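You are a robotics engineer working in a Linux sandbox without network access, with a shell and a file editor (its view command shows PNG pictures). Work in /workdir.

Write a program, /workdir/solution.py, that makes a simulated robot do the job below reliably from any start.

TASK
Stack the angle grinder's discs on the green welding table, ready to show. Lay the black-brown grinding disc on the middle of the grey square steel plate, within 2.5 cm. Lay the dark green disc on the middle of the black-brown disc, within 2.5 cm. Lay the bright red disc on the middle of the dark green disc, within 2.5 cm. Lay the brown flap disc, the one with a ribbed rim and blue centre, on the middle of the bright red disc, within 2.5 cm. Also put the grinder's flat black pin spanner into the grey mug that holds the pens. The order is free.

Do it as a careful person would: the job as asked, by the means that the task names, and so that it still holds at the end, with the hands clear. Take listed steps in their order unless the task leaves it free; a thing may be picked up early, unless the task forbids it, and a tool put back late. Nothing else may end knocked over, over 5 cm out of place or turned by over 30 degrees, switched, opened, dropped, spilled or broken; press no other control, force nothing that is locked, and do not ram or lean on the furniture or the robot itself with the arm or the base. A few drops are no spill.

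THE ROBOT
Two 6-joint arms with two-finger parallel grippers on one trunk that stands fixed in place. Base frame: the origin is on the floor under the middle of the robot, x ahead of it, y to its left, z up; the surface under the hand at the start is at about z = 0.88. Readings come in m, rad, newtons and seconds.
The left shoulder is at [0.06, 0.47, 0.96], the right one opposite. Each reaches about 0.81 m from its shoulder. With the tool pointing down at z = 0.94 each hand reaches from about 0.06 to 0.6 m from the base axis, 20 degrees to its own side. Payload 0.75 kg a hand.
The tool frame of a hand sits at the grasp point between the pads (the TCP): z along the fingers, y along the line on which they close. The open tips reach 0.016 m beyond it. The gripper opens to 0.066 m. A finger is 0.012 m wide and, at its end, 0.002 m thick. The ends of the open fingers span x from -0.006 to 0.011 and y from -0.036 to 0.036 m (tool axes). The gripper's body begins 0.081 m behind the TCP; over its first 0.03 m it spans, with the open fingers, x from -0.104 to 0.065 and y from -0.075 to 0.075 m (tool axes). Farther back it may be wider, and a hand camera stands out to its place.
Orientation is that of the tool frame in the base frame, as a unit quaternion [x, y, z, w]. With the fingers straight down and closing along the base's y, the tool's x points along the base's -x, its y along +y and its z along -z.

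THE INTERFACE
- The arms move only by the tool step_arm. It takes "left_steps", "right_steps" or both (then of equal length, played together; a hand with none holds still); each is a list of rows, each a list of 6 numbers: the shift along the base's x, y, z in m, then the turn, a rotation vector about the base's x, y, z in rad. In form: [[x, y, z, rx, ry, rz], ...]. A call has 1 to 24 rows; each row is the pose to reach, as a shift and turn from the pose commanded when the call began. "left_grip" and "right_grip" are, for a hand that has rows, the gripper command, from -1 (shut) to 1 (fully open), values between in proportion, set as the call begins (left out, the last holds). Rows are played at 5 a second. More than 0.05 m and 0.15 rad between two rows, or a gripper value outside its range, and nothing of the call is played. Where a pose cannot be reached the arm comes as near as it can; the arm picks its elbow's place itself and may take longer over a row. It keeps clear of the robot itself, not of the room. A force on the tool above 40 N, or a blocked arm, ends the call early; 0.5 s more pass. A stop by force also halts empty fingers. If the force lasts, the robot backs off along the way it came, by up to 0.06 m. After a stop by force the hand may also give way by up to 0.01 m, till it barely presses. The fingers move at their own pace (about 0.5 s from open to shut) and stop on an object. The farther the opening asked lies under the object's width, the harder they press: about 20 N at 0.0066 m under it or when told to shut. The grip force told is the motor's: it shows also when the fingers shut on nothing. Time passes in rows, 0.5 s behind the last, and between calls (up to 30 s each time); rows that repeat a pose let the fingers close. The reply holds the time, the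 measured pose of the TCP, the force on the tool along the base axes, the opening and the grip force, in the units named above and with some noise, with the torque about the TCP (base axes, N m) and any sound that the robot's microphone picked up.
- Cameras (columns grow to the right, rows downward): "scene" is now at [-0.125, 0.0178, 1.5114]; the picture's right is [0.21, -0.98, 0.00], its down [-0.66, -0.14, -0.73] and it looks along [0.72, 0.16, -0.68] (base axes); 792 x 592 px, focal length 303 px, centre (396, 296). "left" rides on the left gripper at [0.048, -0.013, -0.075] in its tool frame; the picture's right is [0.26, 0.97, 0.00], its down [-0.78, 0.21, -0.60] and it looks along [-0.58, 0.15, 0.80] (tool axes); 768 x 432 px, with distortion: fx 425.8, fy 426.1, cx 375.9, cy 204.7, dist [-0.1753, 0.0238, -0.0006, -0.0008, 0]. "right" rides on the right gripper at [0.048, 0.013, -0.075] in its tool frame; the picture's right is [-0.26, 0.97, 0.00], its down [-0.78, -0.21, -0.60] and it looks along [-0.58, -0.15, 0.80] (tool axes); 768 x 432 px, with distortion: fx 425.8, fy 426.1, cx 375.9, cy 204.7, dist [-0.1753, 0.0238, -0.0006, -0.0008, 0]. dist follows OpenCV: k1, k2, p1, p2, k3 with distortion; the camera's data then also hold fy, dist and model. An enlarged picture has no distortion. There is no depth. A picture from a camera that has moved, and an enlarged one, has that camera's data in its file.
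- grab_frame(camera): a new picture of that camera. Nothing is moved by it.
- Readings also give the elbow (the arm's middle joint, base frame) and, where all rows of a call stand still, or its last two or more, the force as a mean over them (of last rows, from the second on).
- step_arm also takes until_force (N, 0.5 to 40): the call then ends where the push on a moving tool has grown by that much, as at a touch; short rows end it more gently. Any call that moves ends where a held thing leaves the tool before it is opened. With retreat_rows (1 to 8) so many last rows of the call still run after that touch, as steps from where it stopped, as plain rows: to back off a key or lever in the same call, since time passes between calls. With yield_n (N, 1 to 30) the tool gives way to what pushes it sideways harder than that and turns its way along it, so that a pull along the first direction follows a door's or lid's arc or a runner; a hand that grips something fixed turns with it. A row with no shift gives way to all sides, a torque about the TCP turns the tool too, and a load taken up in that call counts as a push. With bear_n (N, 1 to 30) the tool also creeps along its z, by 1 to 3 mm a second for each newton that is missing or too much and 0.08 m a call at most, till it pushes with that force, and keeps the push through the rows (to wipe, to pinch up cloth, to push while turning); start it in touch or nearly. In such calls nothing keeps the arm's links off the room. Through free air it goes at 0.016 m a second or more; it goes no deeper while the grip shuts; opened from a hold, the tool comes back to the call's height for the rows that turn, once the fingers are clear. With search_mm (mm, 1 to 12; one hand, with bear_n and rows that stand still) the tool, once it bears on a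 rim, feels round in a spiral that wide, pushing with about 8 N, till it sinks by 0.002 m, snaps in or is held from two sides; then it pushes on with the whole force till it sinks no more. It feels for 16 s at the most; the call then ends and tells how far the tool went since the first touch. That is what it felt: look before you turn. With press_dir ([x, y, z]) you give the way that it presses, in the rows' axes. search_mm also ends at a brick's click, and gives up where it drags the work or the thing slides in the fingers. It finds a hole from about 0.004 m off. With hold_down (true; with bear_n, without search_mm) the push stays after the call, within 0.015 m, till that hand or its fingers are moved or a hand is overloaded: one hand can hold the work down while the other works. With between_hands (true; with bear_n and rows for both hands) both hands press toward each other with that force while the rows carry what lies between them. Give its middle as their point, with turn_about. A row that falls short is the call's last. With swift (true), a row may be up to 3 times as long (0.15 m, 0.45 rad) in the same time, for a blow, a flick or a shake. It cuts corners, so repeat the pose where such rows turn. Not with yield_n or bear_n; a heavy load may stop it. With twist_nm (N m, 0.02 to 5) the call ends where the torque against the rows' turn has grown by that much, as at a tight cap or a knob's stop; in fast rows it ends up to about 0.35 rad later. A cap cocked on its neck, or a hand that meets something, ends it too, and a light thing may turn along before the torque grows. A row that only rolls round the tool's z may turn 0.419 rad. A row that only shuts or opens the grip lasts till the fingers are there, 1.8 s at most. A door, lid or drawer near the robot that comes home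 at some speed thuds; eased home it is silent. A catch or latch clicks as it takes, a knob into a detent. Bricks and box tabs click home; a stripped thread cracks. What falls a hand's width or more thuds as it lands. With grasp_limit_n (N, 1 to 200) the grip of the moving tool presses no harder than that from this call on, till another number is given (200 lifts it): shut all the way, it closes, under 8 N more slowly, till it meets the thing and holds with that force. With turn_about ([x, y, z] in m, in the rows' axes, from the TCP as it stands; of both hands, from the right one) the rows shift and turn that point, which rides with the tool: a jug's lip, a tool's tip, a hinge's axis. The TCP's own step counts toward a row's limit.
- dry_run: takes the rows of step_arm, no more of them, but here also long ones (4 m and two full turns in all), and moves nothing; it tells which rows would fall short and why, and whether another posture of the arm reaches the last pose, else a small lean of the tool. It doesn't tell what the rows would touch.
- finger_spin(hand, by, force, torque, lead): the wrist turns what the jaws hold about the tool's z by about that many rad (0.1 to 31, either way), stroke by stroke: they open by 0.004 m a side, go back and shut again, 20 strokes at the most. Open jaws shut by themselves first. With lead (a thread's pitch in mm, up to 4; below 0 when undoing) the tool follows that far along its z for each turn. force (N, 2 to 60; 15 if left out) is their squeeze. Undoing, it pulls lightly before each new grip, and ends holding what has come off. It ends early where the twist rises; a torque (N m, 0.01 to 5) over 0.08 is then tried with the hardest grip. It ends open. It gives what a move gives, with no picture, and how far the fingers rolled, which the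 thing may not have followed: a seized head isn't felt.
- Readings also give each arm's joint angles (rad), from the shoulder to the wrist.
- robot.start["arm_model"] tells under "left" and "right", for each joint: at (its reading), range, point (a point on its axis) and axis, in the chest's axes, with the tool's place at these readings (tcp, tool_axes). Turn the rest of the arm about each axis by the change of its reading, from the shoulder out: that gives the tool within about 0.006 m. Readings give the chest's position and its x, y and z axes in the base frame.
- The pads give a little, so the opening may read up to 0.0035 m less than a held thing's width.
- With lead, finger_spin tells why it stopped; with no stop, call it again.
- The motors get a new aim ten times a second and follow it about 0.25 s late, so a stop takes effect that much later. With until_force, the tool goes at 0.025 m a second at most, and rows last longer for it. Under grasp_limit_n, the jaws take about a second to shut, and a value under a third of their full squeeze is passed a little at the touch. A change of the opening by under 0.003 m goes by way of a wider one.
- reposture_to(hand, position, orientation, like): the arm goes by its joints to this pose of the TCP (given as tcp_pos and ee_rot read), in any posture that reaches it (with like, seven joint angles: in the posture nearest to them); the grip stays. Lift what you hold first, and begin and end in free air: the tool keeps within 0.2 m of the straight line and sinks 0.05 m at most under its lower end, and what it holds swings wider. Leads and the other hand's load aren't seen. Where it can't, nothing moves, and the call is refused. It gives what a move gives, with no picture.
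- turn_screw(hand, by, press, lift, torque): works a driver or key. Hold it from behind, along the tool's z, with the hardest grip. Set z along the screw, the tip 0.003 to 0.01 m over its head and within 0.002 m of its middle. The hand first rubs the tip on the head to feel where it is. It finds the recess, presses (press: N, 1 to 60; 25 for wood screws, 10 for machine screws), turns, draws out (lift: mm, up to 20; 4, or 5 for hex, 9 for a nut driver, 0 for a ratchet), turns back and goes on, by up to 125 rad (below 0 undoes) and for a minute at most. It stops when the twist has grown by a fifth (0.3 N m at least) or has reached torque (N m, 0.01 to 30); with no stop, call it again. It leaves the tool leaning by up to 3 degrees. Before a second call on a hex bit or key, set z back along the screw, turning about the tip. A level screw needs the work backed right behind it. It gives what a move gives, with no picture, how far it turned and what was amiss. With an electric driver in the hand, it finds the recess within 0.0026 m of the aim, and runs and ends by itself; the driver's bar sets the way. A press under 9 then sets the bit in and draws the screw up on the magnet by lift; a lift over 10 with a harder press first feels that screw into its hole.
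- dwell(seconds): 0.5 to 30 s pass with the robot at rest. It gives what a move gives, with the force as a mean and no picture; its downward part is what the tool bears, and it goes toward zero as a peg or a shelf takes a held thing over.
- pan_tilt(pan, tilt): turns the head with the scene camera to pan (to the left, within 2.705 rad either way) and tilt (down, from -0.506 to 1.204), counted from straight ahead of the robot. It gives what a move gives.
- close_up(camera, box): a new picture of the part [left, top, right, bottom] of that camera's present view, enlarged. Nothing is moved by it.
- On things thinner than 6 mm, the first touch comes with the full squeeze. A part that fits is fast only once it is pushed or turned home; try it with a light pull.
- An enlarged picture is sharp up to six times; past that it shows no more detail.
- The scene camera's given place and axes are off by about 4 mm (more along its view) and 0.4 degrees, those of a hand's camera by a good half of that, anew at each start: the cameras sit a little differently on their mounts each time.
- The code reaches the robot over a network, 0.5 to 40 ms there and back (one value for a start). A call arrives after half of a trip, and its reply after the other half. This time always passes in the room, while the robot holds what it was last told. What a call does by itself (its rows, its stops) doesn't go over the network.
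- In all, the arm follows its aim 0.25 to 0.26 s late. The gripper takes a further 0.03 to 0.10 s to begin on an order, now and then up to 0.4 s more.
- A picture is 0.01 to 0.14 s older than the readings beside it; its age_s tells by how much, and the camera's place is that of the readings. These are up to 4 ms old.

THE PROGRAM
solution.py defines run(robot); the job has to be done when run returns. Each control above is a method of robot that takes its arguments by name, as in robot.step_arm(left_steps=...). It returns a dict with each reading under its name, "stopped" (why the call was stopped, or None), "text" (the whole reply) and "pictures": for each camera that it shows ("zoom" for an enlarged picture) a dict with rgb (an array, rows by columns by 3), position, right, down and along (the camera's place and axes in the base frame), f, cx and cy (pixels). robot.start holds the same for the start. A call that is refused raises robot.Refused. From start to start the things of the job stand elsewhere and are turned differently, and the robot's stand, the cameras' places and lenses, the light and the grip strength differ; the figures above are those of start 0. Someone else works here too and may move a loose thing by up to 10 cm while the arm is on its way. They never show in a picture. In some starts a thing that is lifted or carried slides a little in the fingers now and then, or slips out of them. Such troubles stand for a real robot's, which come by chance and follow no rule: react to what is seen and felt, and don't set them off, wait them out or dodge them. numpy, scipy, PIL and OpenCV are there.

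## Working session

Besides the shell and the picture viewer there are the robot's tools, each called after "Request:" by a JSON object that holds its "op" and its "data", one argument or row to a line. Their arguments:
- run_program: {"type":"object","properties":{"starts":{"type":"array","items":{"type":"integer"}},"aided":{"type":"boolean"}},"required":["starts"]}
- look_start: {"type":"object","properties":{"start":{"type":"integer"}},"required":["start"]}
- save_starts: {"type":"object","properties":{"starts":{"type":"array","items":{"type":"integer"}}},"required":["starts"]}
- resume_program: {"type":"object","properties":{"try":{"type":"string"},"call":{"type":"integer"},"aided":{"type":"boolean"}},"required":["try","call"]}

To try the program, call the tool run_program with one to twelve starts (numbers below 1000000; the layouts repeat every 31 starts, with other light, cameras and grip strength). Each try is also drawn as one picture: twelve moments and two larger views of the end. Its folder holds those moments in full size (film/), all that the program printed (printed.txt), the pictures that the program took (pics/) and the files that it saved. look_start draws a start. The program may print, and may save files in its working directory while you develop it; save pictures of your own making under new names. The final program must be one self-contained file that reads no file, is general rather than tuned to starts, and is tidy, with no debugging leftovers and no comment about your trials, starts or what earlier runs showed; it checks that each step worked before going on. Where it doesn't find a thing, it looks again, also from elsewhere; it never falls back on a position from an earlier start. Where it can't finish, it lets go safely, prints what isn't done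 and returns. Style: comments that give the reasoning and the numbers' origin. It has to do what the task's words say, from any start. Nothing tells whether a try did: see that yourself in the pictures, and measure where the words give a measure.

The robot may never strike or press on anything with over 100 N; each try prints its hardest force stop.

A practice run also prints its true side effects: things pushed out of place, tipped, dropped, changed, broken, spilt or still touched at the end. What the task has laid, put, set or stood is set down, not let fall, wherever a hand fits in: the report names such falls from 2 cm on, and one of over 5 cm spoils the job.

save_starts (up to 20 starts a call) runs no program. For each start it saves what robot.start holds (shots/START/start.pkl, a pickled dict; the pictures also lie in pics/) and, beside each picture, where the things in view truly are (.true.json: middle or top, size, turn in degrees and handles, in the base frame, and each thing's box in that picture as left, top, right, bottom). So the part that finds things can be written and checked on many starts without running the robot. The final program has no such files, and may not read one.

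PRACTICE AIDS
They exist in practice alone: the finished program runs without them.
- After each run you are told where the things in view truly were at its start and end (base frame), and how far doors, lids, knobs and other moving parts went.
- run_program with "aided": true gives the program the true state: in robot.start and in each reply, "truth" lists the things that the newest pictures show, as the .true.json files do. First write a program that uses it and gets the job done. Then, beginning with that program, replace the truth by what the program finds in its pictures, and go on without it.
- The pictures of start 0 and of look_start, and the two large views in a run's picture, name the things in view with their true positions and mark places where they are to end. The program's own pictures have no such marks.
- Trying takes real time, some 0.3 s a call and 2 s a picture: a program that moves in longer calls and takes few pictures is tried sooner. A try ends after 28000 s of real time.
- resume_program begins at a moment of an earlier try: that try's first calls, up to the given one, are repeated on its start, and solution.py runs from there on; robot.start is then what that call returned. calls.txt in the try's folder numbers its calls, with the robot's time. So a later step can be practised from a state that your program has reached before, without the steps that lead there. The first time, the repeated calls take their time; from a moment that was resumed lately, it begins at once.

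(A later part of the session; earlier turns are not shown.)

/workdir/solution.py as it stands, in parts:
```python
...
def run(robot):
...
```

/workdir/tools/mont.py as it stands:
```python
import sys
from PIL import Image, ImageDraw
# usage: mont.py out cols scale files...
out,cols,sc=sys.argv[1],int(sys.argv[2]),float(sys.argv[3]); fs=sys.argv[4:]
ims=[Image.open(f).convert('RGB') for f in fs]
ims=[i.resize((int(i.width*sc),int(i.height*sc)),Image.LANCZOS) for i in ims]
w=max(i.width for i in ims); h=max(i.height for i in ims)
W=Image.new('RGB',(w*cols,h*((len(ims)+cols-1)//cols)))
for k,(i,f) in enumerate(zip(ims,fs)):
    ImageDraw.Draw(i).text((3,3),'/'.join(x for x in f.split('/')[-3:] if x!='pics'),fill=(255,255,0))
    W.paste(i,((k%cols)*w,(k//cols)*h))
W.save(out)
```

Request:
{"op": "run_program", "data": {
  "starts": [40511,73302,118237,250004,333391,404840,512345,600671,731902,808013,915556,990001]
}}

```text
start 40511: the program ran to its end; ended at 311 s after 197 calls; force stops 0; side effects: none; picture: runs/050_start40511/film.png
truly, at the start (base frame, m): worn grinding disc middle [0.374, 0.365, 0.882], turned -114.0 degrees; square steel plate middle [0.43, -0.008, 0.883], turned -90.0 degrees; green grinding disc middle [0.32, -0.05, 0.882], turned -90.0 degrees; red grinding disc middle [0.309, -0.338, 0.883], turned 114.0 degrees; flap disc middle [0.385, 0.147, 0.885], turned 14.0 degrees; pin spanner middle [0.381, -0.13, 0.881], turned -90.0 degrees; pen mug middle [0.565, -0.243, 0.931], turned -90.0 degrees; blue paint pen middle [0.544, -0.205, 0.955], turned -85.0 degrees; green paint pen middle [0.557, -0.209, 0.95], turned -85.0 degrees; yellow paint pen middle [0.569, -0.243, 0.95], turned -85.0 degrees; gun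 hose middle [0.631, 0.084, 0.928]; earth lead middle [0.607, 0.123, 0.892]
truly, at the end (base frame, m): worn grinding disc middle [0.431, -0.007, 0.888], turned -130.0 degrees; square steel plate middle [0.431, -0.007, 0.883], turned -90.0 degrees; green grinding disc middle [0.433, -0.008, 0.893], turned -120.0 degrees; red grinding disc middle [0.432, -0.008, 0.899], turned 173.0 degrees; flap disc middle [0.433, -0.009, 0.907], turned 43.0 degrees; pin spanner middle [0.538, -0.238, 0.949], turned 116.0 degrees; pen mug middle [0.565, -0.243, 0.931], turned -90.0 degrees; yellow paint pen middle [0.569, -0.243, 0.95], turned -85.0 degrees; blue paint pen middle [0.544, -0.205, 0.955], turned -85.0 degrees; green paint pen middle [0.557, -0.209, 0.95], turned -85.0 degrees
truly, parts that move: gun trigger slides from 0 (shut) to 5 (open) mm: -0 at the start, -0 to -0 on the way, -0 at the end; earth clamp lever turns from 0 (shut) to 22 (open) degrees: -0 at the start, -0 to -0 on the way, -0 at the end; wire speed dial turns from 0 (shut) to 270 (open) degrees: 135 at the start, 135 to 135 on the way, 135 at the end; volts dial turns from 0 (shut) to 270 (open) degrees: 0 at the start, 0 to 0 on the way, 0 at the end
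Done: the four discs are stacked on the plate and the pin spanner stands in the mug.

start 73302: the program ran to its end; ended at 303 s after 194 calls; force stops 0; side effects: none; picture: runs/050_start73302/film.png
truly, at the start (base frame, m): worn grinding disc middle [0.316, 0.335, 0.882], turned 175.0 degrees; square steel plate middle [0.43, -0.008, 0.883], turned -90.0 degrees; green grinding disc middle [0.289, 0.003, 0.882], turned 47.0 degrees; red grinding disc middle [0.386, -0.373, 0.883], turned -105.0 degrees; flap disc middle [0.298, 0.153, 0.885], turned 179.0 degrees; pin spanner middle [0.381, -0.13, 0.881], turned -90.0 degrees; pen mug middle [0.565, -0.243, 0.931], turned -90.0 degrees; blue paint pen middle [0.544, -0.205, 0.955], turned -85.0 degrees; green paint pen middle [0.557, -0.209, 0.95], turned -85.0 degrees; yellow paint pen middle [0.569, -0.243, 0.95], turned -85.0 degrees; gun hose middle [0.631, 0.084, 0.928]; earth lead middle [0.607, 0.123, 0.892]
truly, at the end (base frame, m): worn grinding disc middle [0.427, -0.007, 0.888], turned 130.0 degrees; square steel plate middle [0.43, -0.008, 0.883], turned -90.0 degrees; green grinding disc middle [0.427, -0.007, 0.893], turned 17.0 degrees; red grinding disc middle [0.427, -0.008, 0.899], turned -90.0 degrees; flap disc middle [0.427, -0.009, 0.907], turned -173.0 degrees; pin spanner middle [0.54, -0.241, 0.949], turned 124.0 degrees; pen mug middle [0.565, -0.243, 0.931], turned -90.0 degrees; yellow paint pen middle [0.569, -0.242, 0.95], turned -85.0 degrees; blue paint pen middle [0.544, -0.205, 0.955], turned -85.0 degrees
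truly, parts that move: gun trigger slides from 0 (shut) to 5 (open) mm: -0 at the start, -0 to -0 on the way, -0 at the end; earth clamp lever turns from 0 (shut) to 22 (open) degrees: -0 at the start, -0 to -0 on the way, -0 at the end; wire speed dial turns from 0 (shut) to 270 (open) degrees: 135 at the start, 135 to 135 on the way, 135 at the end; volts dial turns from 0 (shut) to 270 (open) degrees: 0 at the start, 0 to 0 on the way, 0 at the end
Done: the four discs are stacked on the plate and the pin spanner stands in the mug.

start 118237: the program ran to its end; ended at 316 s after 208 calls; force stops 0; side effects: none; picture: runs/050_start118237/film.png
truly, at the start (base frame, m): worn grinding disc middle [0.281, 0.335, 0.882], turned 11.0 degrees; square steel plate middle [0.441, -0.067, 0.883], turned 85.0 degrees; green grinding disc middle [0.284, -0.082, 0.882], turned 73.0 degrees; red grinding disc middle [0.417, -0.381, 0.883], turned 155.0 degrees; flap disc middle [0.363, 0.095, 0.885], turned -131.0 degrees; pin spanner middle [0.381, -0.18, 0.881], turned -90.0 degrees; pen mug middle [0.565, -0.293, 0.931], turned -90.0 degrees; blue paint pen middle [0.544, -0.255, 0.955], turned -85.0 degrees; green paint pen middle [0.557, -0.259, 0.95], turned -85.0 degrees; yellow paint pen middle [0.569, -0.293, 0.95], turned -85.0 degrees
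truly, at the end (base frame, m): worn grinding disc middle [0.438, -0.068, 0.888], turned -67.0 degrees; square steel plate middle [0.441, -0.067, 0.883], turned 86.0 degrees; green grinding disc middle [0.439, -0.068, 0.893], turned 42.0 degrees; red grinding disc middle [0.44, -0.07, 0.899], turned 169.0 degrees; flap disc middle [0.442, -0.07, 0.907], turned -114.0 degrees; pin spanner middle [0.54, -0.291, 0.949], turned 130.0 degrees; pen mug middle [0.565, -0.293, 0.931], turned -90.0 degrees; yellow paint pen middle [0.569, -0.293, 0.95], turned -85.0 degrees; blue paint pen middle [0.544, -0.255, 0.955], turned -85.0 degrees; green paint pen middle [0.557, -0.259, 0.95], turned -85.0 degrees; fan speed dial middle [0.453, 0.812, 0.842], turned to 0.0 degrees (shut 0.0, open 270.0); grinder plug middle [0.584, 0.769, 0.911], turned 148.0 degrees
truly, parts that move: fan speed dial turns from 0 (shut) to 270 (open) degrees: 0 at the start, 0 to 0 on the way, 0 at the end; gun trigger slides from 0 (shut) to 5 (open) mm: -0 at the start, -0 to -0 on the way, -0 at the end; earth clamp lever turns from 0 (shut) to 22 (open) degrees: -0 at the start, -0 to -0 on the way, -0 at the end; wire speed dial turns from 0 (shut) to 270 (open) degrees: 135 at the start, 135 to 135 on the way, 135 at the end; volts dial turns from 0 (shut) to 270 (open) degrees: 0 at the start, 0 to 0 on the way, 0 at the end
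Done: the four discs are stacked on the plate and the pin spanner stands in the mug.

start 250004: the program ran to its end; ended at 311 s after 196 calls; force stops 0; side effects: none; picture: runs/050_start250004/film.png
truly, at the start (base frame, m): worn grinding disc middle [0.365, 0.325, 0.882], turned 68.0 degrees; square steel plate middle [0.433, 0.019, 0.883], turned -171.0 degrees; green grinding disc middle [0.286, -0.027, 0.882], turned -109.0 degrees; red grinding disc middle [0.331, -0.43, 0.883], turned 127.0 degrees; flap disc middle [0.288, 0.138, 0.885], turned -4.0 degrees; pin spanner middle [0.381, -0.13, 0.881], turned -90.0 degrees; pen mug middle [0.565, -0.243, 0.931], turned -90.0 degrees; blue paint pen middle [0.544, -0.205, 0.955], turned -85.0 degrees; green paint pen middle [0.557, -0.209, 0.95], turned -85.0 degrees; yellow paint pen middle [0.569, -0.242, 0.95], turned -85.0 degrees; gun hose middle [0.631, 0.084, 0.928]; earth lead middle [0.606, 0.124, 0.892]
truly, at the end (base frame, m): worn grinding disc middle [0.428, 0.021, 0.888], turned 23.0 degrees; square steel plate middle [0.433, 0.019, 0.883], turned -171.0 degrees; green grinding disc middle [0.43, 0.022, 0.893], turned -79.0 degrees; red grinding disc middle [0.428, 0.019, 0.899], turned -157.0 degrees; flap disc middle [0.428, 0.02, 0.907], turned -7.0 degrees; pin spanner middle [0.537, -0.235, 0.949], turned 110.0 degrees; pen mug middle [0.565, -0.243, 0.931], turned -90.0 degrees; yellow paint pen middle [0.569, -0.242, 0.95], turned -85.0 degrees
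truly, parts that move: gun trigger slides from 0 (shut) to 5 (open) mm: -0 at the start, -0 to -0 on the way, -0 at the end; earth clamp lever turns from 0 (shut) to 22 (open) degrees: -0 at the start, -0 to -0 on the way, -0 at the end; wire speed dial turns from 0 (shut) to 270 (open) degrees: 135 at the start, 135 to 135 on the way, 135 at the end; volts dial turns from 0 (shut) to 270 (open) degrees: 0 at the start, 0 to 0 on the way, 0 at the end
Done: the four discs are stacked on the plate and the pin spanner stands in the mug.

start 333391: the program ran to its end; ended at 356 s after 212 calls; force stops 0; side effects: none; picture: runs/050_start333391/film.png
truly, at the start (base frame, m): worn grinding disc middle [0.386, 0.356, 0.882], turned -73.0 degrees; square steel plate middle [0.441, -0.019, 0.883], turned -176.0 degrees; green grinding disc middle [0.281, -0.044, 0.882], turned -2.0 degrees; red grinding disc middle [0.377, -0.393, 0.883], turned 159.0 degrees; flap disc middle [0.372, 0.19, 0.885], turned 144.0 degrees; pin spanner middle [0.381, -0.13, 0.881], turned -90.0 degrees; pen mug middle [0.565, -0.243, 0.931], turned -90.0 degrees; blue paint pen middle [0.544, -0.205, 0.955], turned -85.0 degrees; green paint pen middle [0.557, -0.209, 0.95], turned -85.0 degrees; yellow paint pen middle [0.569, -0.242, 0.95], turned -85.0 degrees; gun hose middle [0.631, 0.084, 0.928]; earth lead middle [0.606, 0.124, 0.892]
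truly, at the end (base frame, m): worn grinding disc middle [0.441, -0.02, 0.888], turned -88.0 degrees; square steel plate middle [0.441, -0.019, 0.883], turned -176.0 degrees; green grinding disc middle [0.444, -0.02, 0.893], turned -31.0 degrees; red grinding disc middle [0.445, -0.02, 0.899], turned -169.0 degrees; flap disc middle [0.446, -0.02, 0.907], turned 139.0 degrees; pin spanner middle [0.536, -0.234, 0.949], turned 105.0 degrees; pen mug middle [0.565, -0.243, 0.931], turned -90.0 degrees; yellow paint pen middle [0.569, -0.242, 0.95], turned -85.0 degrees; blue paint pen middle [0.544, -0.205, 0.955], turned -85.0 degrees
truly, parts that move: gun trigger slides from 0 (shut) to 5 (open) mm: -0 at the start, -0 to -0 on the way, -0 at the end; earth clamp lever turns from 0 (shut) to 22 (open) degrees: -0 at the start, -0 to -0 on the way, -0 at the end; wire speed dial turns from 0 (shut) to 270 (open) degrees: 135 at the start, 135 to 135 on the way, 135 at the end; volts dial turns from 0 (shut) to 270 (open) degrees: 0 at the start, 0 to 0 on the way, 0 at the end
Done: the four discs are stacked on the plate and the pin spanner stands in the mug.

start 404840: the program ran to its end; ended at 339 s after 223 calls; force stops 0; side effects: none; picture: runs/050_start404840/film.png
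truly, at the start (base frame, m): worn grinding disc middle [0.328, 0.249, 0.882], turned 88.0 degrees; square steel plate middle [0.43, -0.108, 0.883], turned -90.0 degrees; green grinding disc middle [0.32, -0.15, 0.882], turned -90.0 degrees; red grinding disc middle [0.42, -0.33, 0.883], turned -94.0 degrees; flap disc middle [0.394, 0.044, 0.885], turned -70.0 degrees; pin spanner middle [0.381, -0.23, 0.881], turned -90.0 degrees; pen mug middle [0.565, -0.343, 0.931], turned -90.0 degrees; blue paint pen middle [0.544, -0.305, 0.955], turned -85.0 degrees; green paint pen middle [0.557, -0.309, 0.95], turned -85.0 degrees; yellow paint pen middle [0.569, -0.343, 0.95], turned -85.0 degrees; grinder plug middle [0.584, 0.719, 0.911], turned 148.0 degrees
truly, at the end (base frame, m): worn grinding disc middle [0.432, -0.107, 0.888], turned 39.0 degrees; square steel plate middle [0.43, -0.107, 0.883], turned -90.0 degrees; green grinding disc middle [0.434, -0.108, 0.893], turned -101.0 degrees; red grinding disc middle [0.437, -0.11, 0.899], turned -67.0 degrees; flap disc middle [0.44, -0.111, 0.907], turned -60.0 degrees; pin spanner middle [0.539, -0.339, 0.949], turned 115.0 degrees; pen mug middle [0.565, -0.343, 0.931], turned -90.0 degrees; blue paint pen middle [0.544, -0.305, 0.955], turned -85.0 degrees; yellow paint pen middle [0.569, -0.343, 0.95], turned -85.0 degrees; green paint pen middle [0.557, -0.309, 0.95], turned -85.0 degrees; fan speed dial middle [0.453, 0.762, 0.842], turned to 0.0 degrees (shut 0.0, open 270.0); grinder plug middle [0.584, 0.719, 0.911], turned 148.0 degrees
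truly, parts that move: fan speed dial turns from 0 (shut) to 270 (open) degrees: 0 at the start, 0 to 0 on the way, 0 at the end; fan switch turns from 0 (shut) to 46 (open) degrees: -0 at the start, -0 to -0 on the way, -0 at the end; gun trigger slides from 0 (shut) to 5 (open) mm: -0 at the start, -0 to -0 on the way, -0 at the end; earth clamp lever turns from 0 (shut) to 22 (open) degrees: -0 at the start, -0 to -0 on the way, -0 at the end; wire speed dial turns from 0 (shut) to 270 (open) degrees: 135 at the start, 135 to 135 on the way, 135 at the end; volts dial turns from 0 (shut) to 270 (open) degrees: 0 at the start, 0 to 0 on the way, 0 at the end
Done: the four discs are stacked on the plate and the pin spanner stands in the mug.

start 512345: the program ran to its end; ended at 318 s after 200 calls; force stops 0; side effects: none; picture: runs/050_start512345/film.png
truly, at the start (base frame, m): worn grinding disc middle [0.342, 0.364, 0.882], turned -112.0 degrees; square steel plate middle [0.43, -0.007, 0.883], turned -90.0 degrees; green grinding disc middle [0.281, -0.001, 0.882], turned -96.0 degrees; red grinding disc middle [0.415, -0.305, 0.883], turned 156.0 degrees; flap disc middle [0.284, 0.137, 0.885], turned -174.0 degrees; pin spanner middle [0.381, -0.13, 0.881], turned -90.0 degrees; pen mug middle [0.565, -0.243, 0.931], turned -90.0 degrees; blue paint pen middle [0.544, -0.205, 0.955], turned -85.0 degrees; green paint pen middle [0.557, -0.209, 0.95], turned -85.0 degrees; yellow paint pen middle [0.569, -0.242, 0.95], turned -85.0 degrees; gun hose middle [0.631, 0.084, 0.928]; earth lead middle [0.606, 0.124, 0.892]
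truly, at the end (base frame, m): worn grinding disc middle [0.432, 0.007, 0.888], turned -146.0 degrees; square steel plate middle [0.43, -0.008, 0.883], turned -90.0 degrees; green grinding disc middle [0.43, 0.006, 0.893], turned -70.0 degrees; red grinding disc middle [0.431, 0.006, 0.899], turned 170.0 degrees; flap disc middle [0.433, 0.005, 0.907], turned 180.0 degrees; pin spanner middle [0.538, -0.238, 0.949], turned 113.0 degrees; pen mug middle [0.565, -0.243, 0.931], turned -90.0 degrees; yellow paint pen middle [0.569, -0.242, 0.95], turned -85.0 degrees; blue paint pen middle [0.544, -0.205, 0.955], turned -85.0 degrees; green paint pen middle [0.557, -0.209, 0.95], turned -85.0 degrees
truly, parts that move: gun trigger slides from 0 (shut) to 5 (open) mm: -0 at the start, -0 to -0 on the way, -0 at the end; earth clamp lever turns from 0 (shut) to 22 (open) degrees: -0 at the start, -0 to -0 on the way, -0 at the end; wire speed dial turns from 0 (shut) to 270 (open) degrees: 135 at the start, 135 to 135 on the way, 135 at the end; volts dial turns from 0 (shut) to 270 (open) degrees: 0 at the start, 0 to 0 on the way, 0 at the end
Looking again: a move ended early: stopped in row 7 (left hand): the held thing left the tool; the commanded pose is now the measured one
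Done: the four discs are stacked on the plate and the pin spanner stands in the mug.

start 600671: the program ran to its end; ended at 300 s after 190 calls; force stops 0; side effects: none; picture: runs/050_start600671/film.png
truly, at the start (base frame, m): worn grinding disc middle [0.389, 0.334, 0.882], turned -154.0 degrees; square steel plate middle [0.41, -0.025, 0.883], turned -92.0 degrees; green grinding disc middle [0.281, -0.043, 0.882], turned -86.0 degrees; red grinding disc middle [0.438, -0.228, 0.883], turned -94.0 degrees; flap disc middle [0.379, 0.14, 0.885], turned 109.0 degrees; pin spanner middle [0.381, -0.13, 0.881], turned -90.0 degrees; pen mug middle [0.565, -0.243, 0.931], turned -90.0 degrees; blue paint pen middle [0.544, -0.205, 0.955], turned -85.0 degrees; green paint pen middle [0.557, -0.209, 0.95], turned -85.0 degrees; yellow paint pen middle [0.569, -0.243, 0.95], turned -85.0 degrees; welder cord middle [0.622, 0.302, 0.905]
truly, at the end (base frame, m): worn grinding disc middle [0.41, -0.027, 0.888], turned 160.0 degrees; square steel plate middle [0.41, -0.025, 0.883], turned -92.0 degrees; green grinding disc middle [0.412, -0.027, 0.893], turned -117.0 degrees; red grinding disc middle [0.412, -0.026, 0.899], turned -65.0 degrees; flap disc middle [0.413, -0.027, 0.907], turned 139.0 degrees; pin spanner middle [0.536, -0.234, 0.949], turned 106.0 degrees; pen mug middle [0.565, -0.243, 0.931], turned -90.0 degrees; yellow paint pen middle [0.569, -0.243, 0.95], turned -85.0 degrees
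truly, parts that move: gun trigger slides from 0 (shut) to 5 (open) mm: -0 at the start, -0 to -0 on the way, -0 at the end; earth clamp lever turns from 0 (shut) to 22 (open) degrees: -0 at the start, -0 to -0 on the way, -0 at the end; wire speed dial turns from 0 (shut) to 270 (open) degrees: 135 at the start, 135 to 135 on the way, 135 at the end; volts dial turns from 0 (shut) to 270 (open) degrees: 0 at the start, 0 to 0 on the way, 0 at the end
Done: the four discs are stacked on the plate and the pin spanner stands in the mug.

start 731902: the program ran to its end; ended at 354 s after 224 calls; force stops 0; side effects: none; picture: runs/050_start731902/film.png
truly, at the start (base frame, m): worn grinding disc middle [0.364, 0.405, 0.882], turned -103.0 degrees; square steel plate middle [0.494, -0.016, 0.883], turned 1.0 degrees; green grinding disc middle [0.338, -0.045, 0.882], turned 169.0 degrees; red grinding disc middle [0.333, -0.32, 0.883], turned 163.0 degrees; flap disc middle [0.389, 0.2, 0.885], turned -32.0 degrees; pin spanner middle [0.431, -0.13, 0.881], turned -90.0 degrees; pen mug middle [0.615, -0.243, 0.931], turned -90.0 degrees; blue paint pen middle [0.594, -0.205, 0.955], turned -85.0 degrees; green paint pen middle [0.607, -0.209, 0.95], turned -85.0 degrees; yellow paint pen middle [0.619, -0.242, 0.95], turned -85.0 degrees
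truly, at the end (base frame, m): worn grinding disc middle [0.494, -0.013, 0.888], turned -119.0 degrees; square steel plate middle [0.494, -0.016, 0.883], turned 1.0 degrees; green grinding disc middle [0.496, -0.013, 0.893], turned 143.0 degrees; red grinding disc middle [0.496, -0.004, 0.899], turned 164.0 degrees; flap disc middle [0.498, -0.003, 0.907], turned -27.0 degrees; pin spanner middle [0.588, -0.235, 0.949], turned 111.0 degrees; pen mug middle [0.615, -0.243, 0.931], turned -90.0 degrees
truly, parts that move: gun trigger slides from 0 (shut) to 5 (open) mm: -0 at the start, -0 to -0 on the way, -0 at the end; earth clamp lever turns from 0 (shut) to 22 (open) degrees: -0 at the start, -0 to -0 on the way, -0 at the end; wire speed dial turns from 0 (shut) to 270 (open) degrees: 135 at the start, 135 to 135 on the way, 135 at the end; fan speed dial turns from 0 (shut) to 270 (open) degrees: 0 at the start, 0 to 0 on the way, 0 at the end; volts dial turns from 0 (shut) to 270 (open) degrees: 0 at the start, 0 to 0 on the way, 0 at the end
Looking again: a move ended early: stopped in row 15 (left hand): the held thing left the tool; the commanded pose is now the measured one
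Looking again: the flap disc has slipped from the hands
Done: the four discs are stacked on the plate and the pin spanner stands in the mug.

start 808013: the program ran to its end; ended at 310 s after 191 calls; force stops 0; side effects: none; picture: runs/050_start808013/film.png
truly, at the start (base frame, m): worn grinding disc middle [0.344, 0.357, 0.882], turned -54.0 degrees; square steel plate middle [0.468, -0.032, 0.883], turned -149.0 degrees; green grinding disc middle [0.329, -0.019, 0.882], turned -179.0 degrees; red grinding disc middle [0.385, -0.425, 0.883], turned 122.0 degrees; flap disc middle [0.385, 0.15, 0.885], turned 113.0 degrees; pin spanner middle [0.431, -0.13, 0.881], turned -90.0 degrees; pen mug middle [0.615, -0.243, 0.931], turned -90.0 degrees; blue paint pen middle [0.594, -0.205, 0.955], turned -85.0 degrees; green paint pen middle [0.607, -0.209, 0.95], turned -85.0 degrees; yellow paint pen middle [0.619, -0.242, 0.95], turned -85.0 degrees
truly, at the end (base frame, m): worn grinding disc middle [0.469, -0.035, 0.888], turned -72.0 degrees; square steel plate middle [0.468, -0.032, 0.883], turned -149.0 degrees; green grinding disc middle [0.469, -0.035, 0.893], turned 151.0 degrees; red grinding disc middle [0.471, -0.033, 0.899], turned 152.0 degrees; flap disc middle [0.473, -0.036, 0.907], turned 138.0 degrees; pin spanner middle [0.588, -0.234, 0.949], turned 110.0 degrees; pen mug middle [0.615, -0.243, 0.931], turned -90.0 degrees
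truly, parts that move: gun trigger slides from 0 (shut) to 5 (open) mm: -0 at the start, -0 to -0 on the way, -0 at the end; earth clamp lever turns from 0 (shut) to 22 (open) degrees: -0 at the start, -0 to -0 on the way, -0 at the end; wire speed dial turns from 0 (shut) to 270 (open) degrees: 135 at the start, 135 to 135 on the way, 135 at the end; volts dial turns from 0 (shut) to 270 (open) degrees: 0 at the start, 0 to 0 on the way, 0 at the end
Done: the four discs are stacked on the plate and the pin spanner stands in the mug.

start 915556: the program ran to its end; ended at 318 s after 200 calls; force stops 0; side effects: none; picture: runs/050_start915556/film.png
truly, at the start (base frame, m): worn grinding disc middle [0.363, 0.399, 0.882], turned -122.0 degrees; square steel plate middle [0.42, 0.003, 0.883], turned 71.0 degrees; green grinding disc middle [0.278, -0.042, 0.882], turned -101.0 degrees; red grinding disc middle [0.356, -0.348, 0.883], turned 110.0 degrees; flap disc middle [0.385, 0.179, 0.885], turned 47.0 degrees; pin spanner middle [0.381, -0.13, 0.881], turned -90.0 degrees; pen mug middle [0.565, -0.243, 0.931], turned -90.0 degrees; blue paint pen middle [0.544, -0.205, 0.955], turned -85.0 degrees; green paint pen middle [0.557, -0.209, 0.95], turned -85.0 degrees; yellow paint pen middle [0.569, -0.242, 0.95], turned -85.0 degrees; gun hose middle [0.631, 0.084, 0.928]; earth lead middle [0.606, 0.124, 0.892]
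truly, at the end (base frame, m): worn grinding disc middle [0.419, 0.001, 0.888], turned 179.0 degrees; square steel plate middle [0.42, 0.003, 0.883], turned 71.0 degrees; green grinding disc middle [0.421, 0.0, 0.893], turned -130.0 degrees; red grinding disc middle [0.424, -0.001, 0.899], turned 125.0 degrees; flap disc middle [0.426, -0.003, 0.907], turned 38.0 degrees; pin spanner middle [0.538, -0.237, 0.949], turned 114.0 degrees; pen mug middle [0.565, -0.243, 0.931], turned -90.0 degrees; yellow paint pen middle [0.569, -0.242, 0.95], turned -85.0 degrees; blue paint pen middle [0.544, -0.205, 0.955], turned -85.0 degrees
truly, parts that move: gun trigger slides from 0 (shut) to 5 (open) mm: -0 at the start, -0 to -0 on the way, -0 at the end; earth clamp lever turns from 0 (shut) to 22 (open) degrees: -0 at the start, -0 to -0 on the way, -0 at the end; wire speed dial turns from 0 (shut) to 270 (open) degrees: 135 at the start, 135 to 135 on the way, 135 at the end; volts dial turns from 0 (shut) to 270 (open) degrees: 0 at the start, 0 to 0 on the way, 0 at the end
Looking again: the flap disc has slipped from the hands
Done: the four discs are stacked on the plate and the pin spanner stands in the mug.

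start 990001: the program ran to its end; ended at 351 s after 211 calls; force stops 0; side effects: none; picture: runs/050_start990001/film.png
truly, at the start (base frame, m): worn grinding disc middle [0.338, 0.425, 0.882], turned -110.0 degrees; square steel plate middle [0.489, 0.011, 0.883], turned -170.0 degrees; green grinding disc middle [0.349, 0.064, 0.882], turned -94.0 degrees; red grinding disc middle [0.453, -0.304, 0.883], turned 101.0 degrees; flap disc middle [0.438, 0.237, 0.885], turned -19.0 degrees; pin spanner middle [0.431, -0.08, 0.881], turned -90.0 degrees; pen mug middle [0.615, -0.193, 0.931], turned -90.0 degrees; blue paint pen middle [0.594, -0.155, 0.955], turned -85.0 degrees; green paint pen middle [0.607, -0.159, 0.95], turned -85.0 degrees; yellow paint pen middle [0.619, -0.193, 0.95], turned -85.0 degrees
truly, at the end (base frame, m): worn grinding disc middle [0.49, 0.016, 0.888], turned -126.0 degrees; square steel plate middle [0.489, 0.011, 0.883], turned -170.0 degrees; green grinding disc middle [0.489, 0.019, 0.893], turned -81.0 degrees; red grinding disc middle [0.489, 0.016, 0.899], turned 115.0 degrees; flap disc middle [0.488, 0.018, 0.907], turned -21.0 degrees; pin spanner middle [0.587, -0.185, 0.949], turned 110.0 degrees; pen mug middle [0.615, -0.193, 0.931], turned -90.0 degrees
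truly, parts that move: gun trigger slides from 0 (shut) to 5 (open) mm: -0 at the start, -0 to -0 on the way, -0 at the end; earth clamp lever turns from 0 (shut) to 22 (open) degrees: -0 at the start, -0 to -0 on the way, -0 at the end; wire speed dial turns from 0 (shut) to 270 (open) degrees: 135 at the start, 135 to 135 on the way, 135 at the end; volts dial turns from 0 (shut) to 270 (open) degrees: 0 at the start, 0 to 0 on the way, 0 at the end
Done: the four discs are stacked on the plate and the pin spanner stands in the mug.
```

```bash
cd /workdir; python3 - <<'EOF'
import numpy as np,glob,subprocess
E={40511:[(431,-7),(431,-7),(433,-8),(432,-8),(433,-9)],73302:[(430,-8),(427,-7),(427,-7),(427,-8),(427,-9)],118237:[(441,-67),(438,-68),(439,-68),(440,-70),(442,-70)],
250004:[(433,19),(428,21),(430,22),(428,19),(428,20)],333391:[(441,-19),(441,-20),(444,-20),(445,-20),(446,-20)],404840:[(430,-107),(432,-107),(434,-108),(437,-110),(440,-111)],
512345:[(430,-8),(432,7),(430,6),(431,6),(433,5)],600671:[(410,-25),(410,-27),(412,-27),(412,-26),(413,-27)],731902:[(494,-16),(494,-13),(496,-13),(496,-4),(498,-3)],
808013:[(468,-32),(469,-35),(469,-35),(471,-33),(473,-36)],915556:[(420,3),(419,1),(421,0),(424,-1),(426,-3)],990001:[(489,11),(490,16),(489,19),(489,16),(488,18)]}
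print({s:float(np.linalg.norm(np.diff(np.array(p),axis=0),axis=1).max().round(1)) for s,p in E.items()})
fs=[]
for s in (512345,731902,915556):
    P=sorted(glob.glob(f'runs/050_start{s}/pics/*.png'))
    fs+=[P[-1],[p for p in P if 'right' in p][-1]]
subprocess.run(['python3','tools/mont.py','/tmp/end_v2.png','3','0.5',*fs[::2],*fs[1::2]])
EOF
cmp solution.py final_v2.py && echo same; grep -c -E "dbg|DEV|open\(" solution.py
```

```text
{40511: 2.2, 73302: 3.2, 118237: 3.2, 250004: 5.4, 333391: 3.0, 404840: 3.6, 512345: 15.1, 600671: 2.0, 731902: 9.0, 808013: 3.6, 915556: 3.2, 990001: 5.1}
same
0
```

View /tmp/end_v2.png

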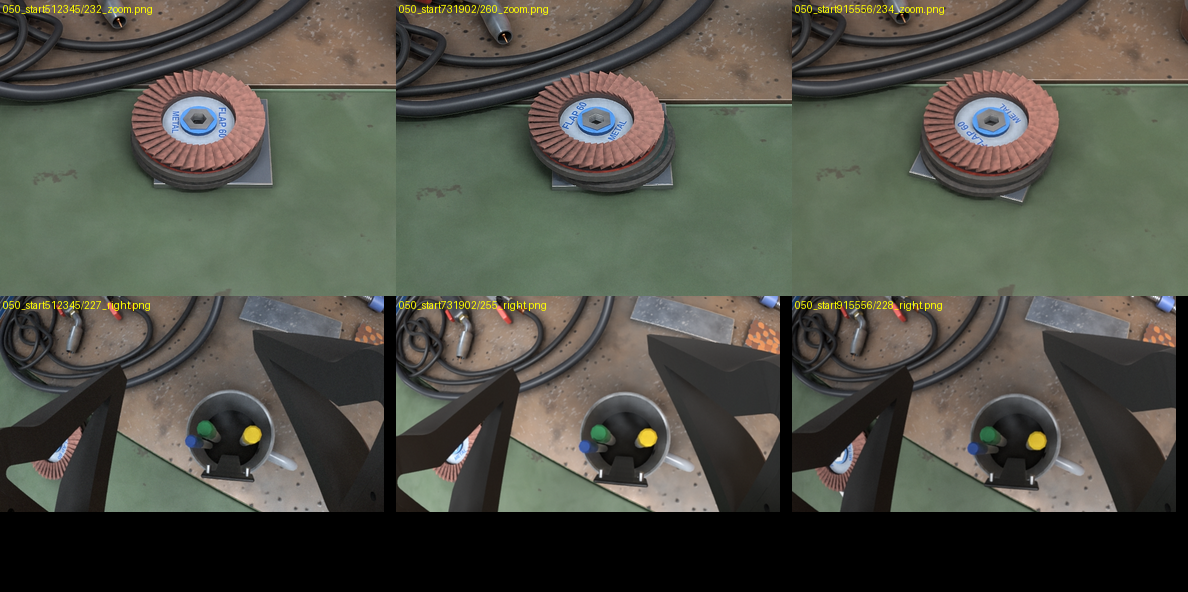

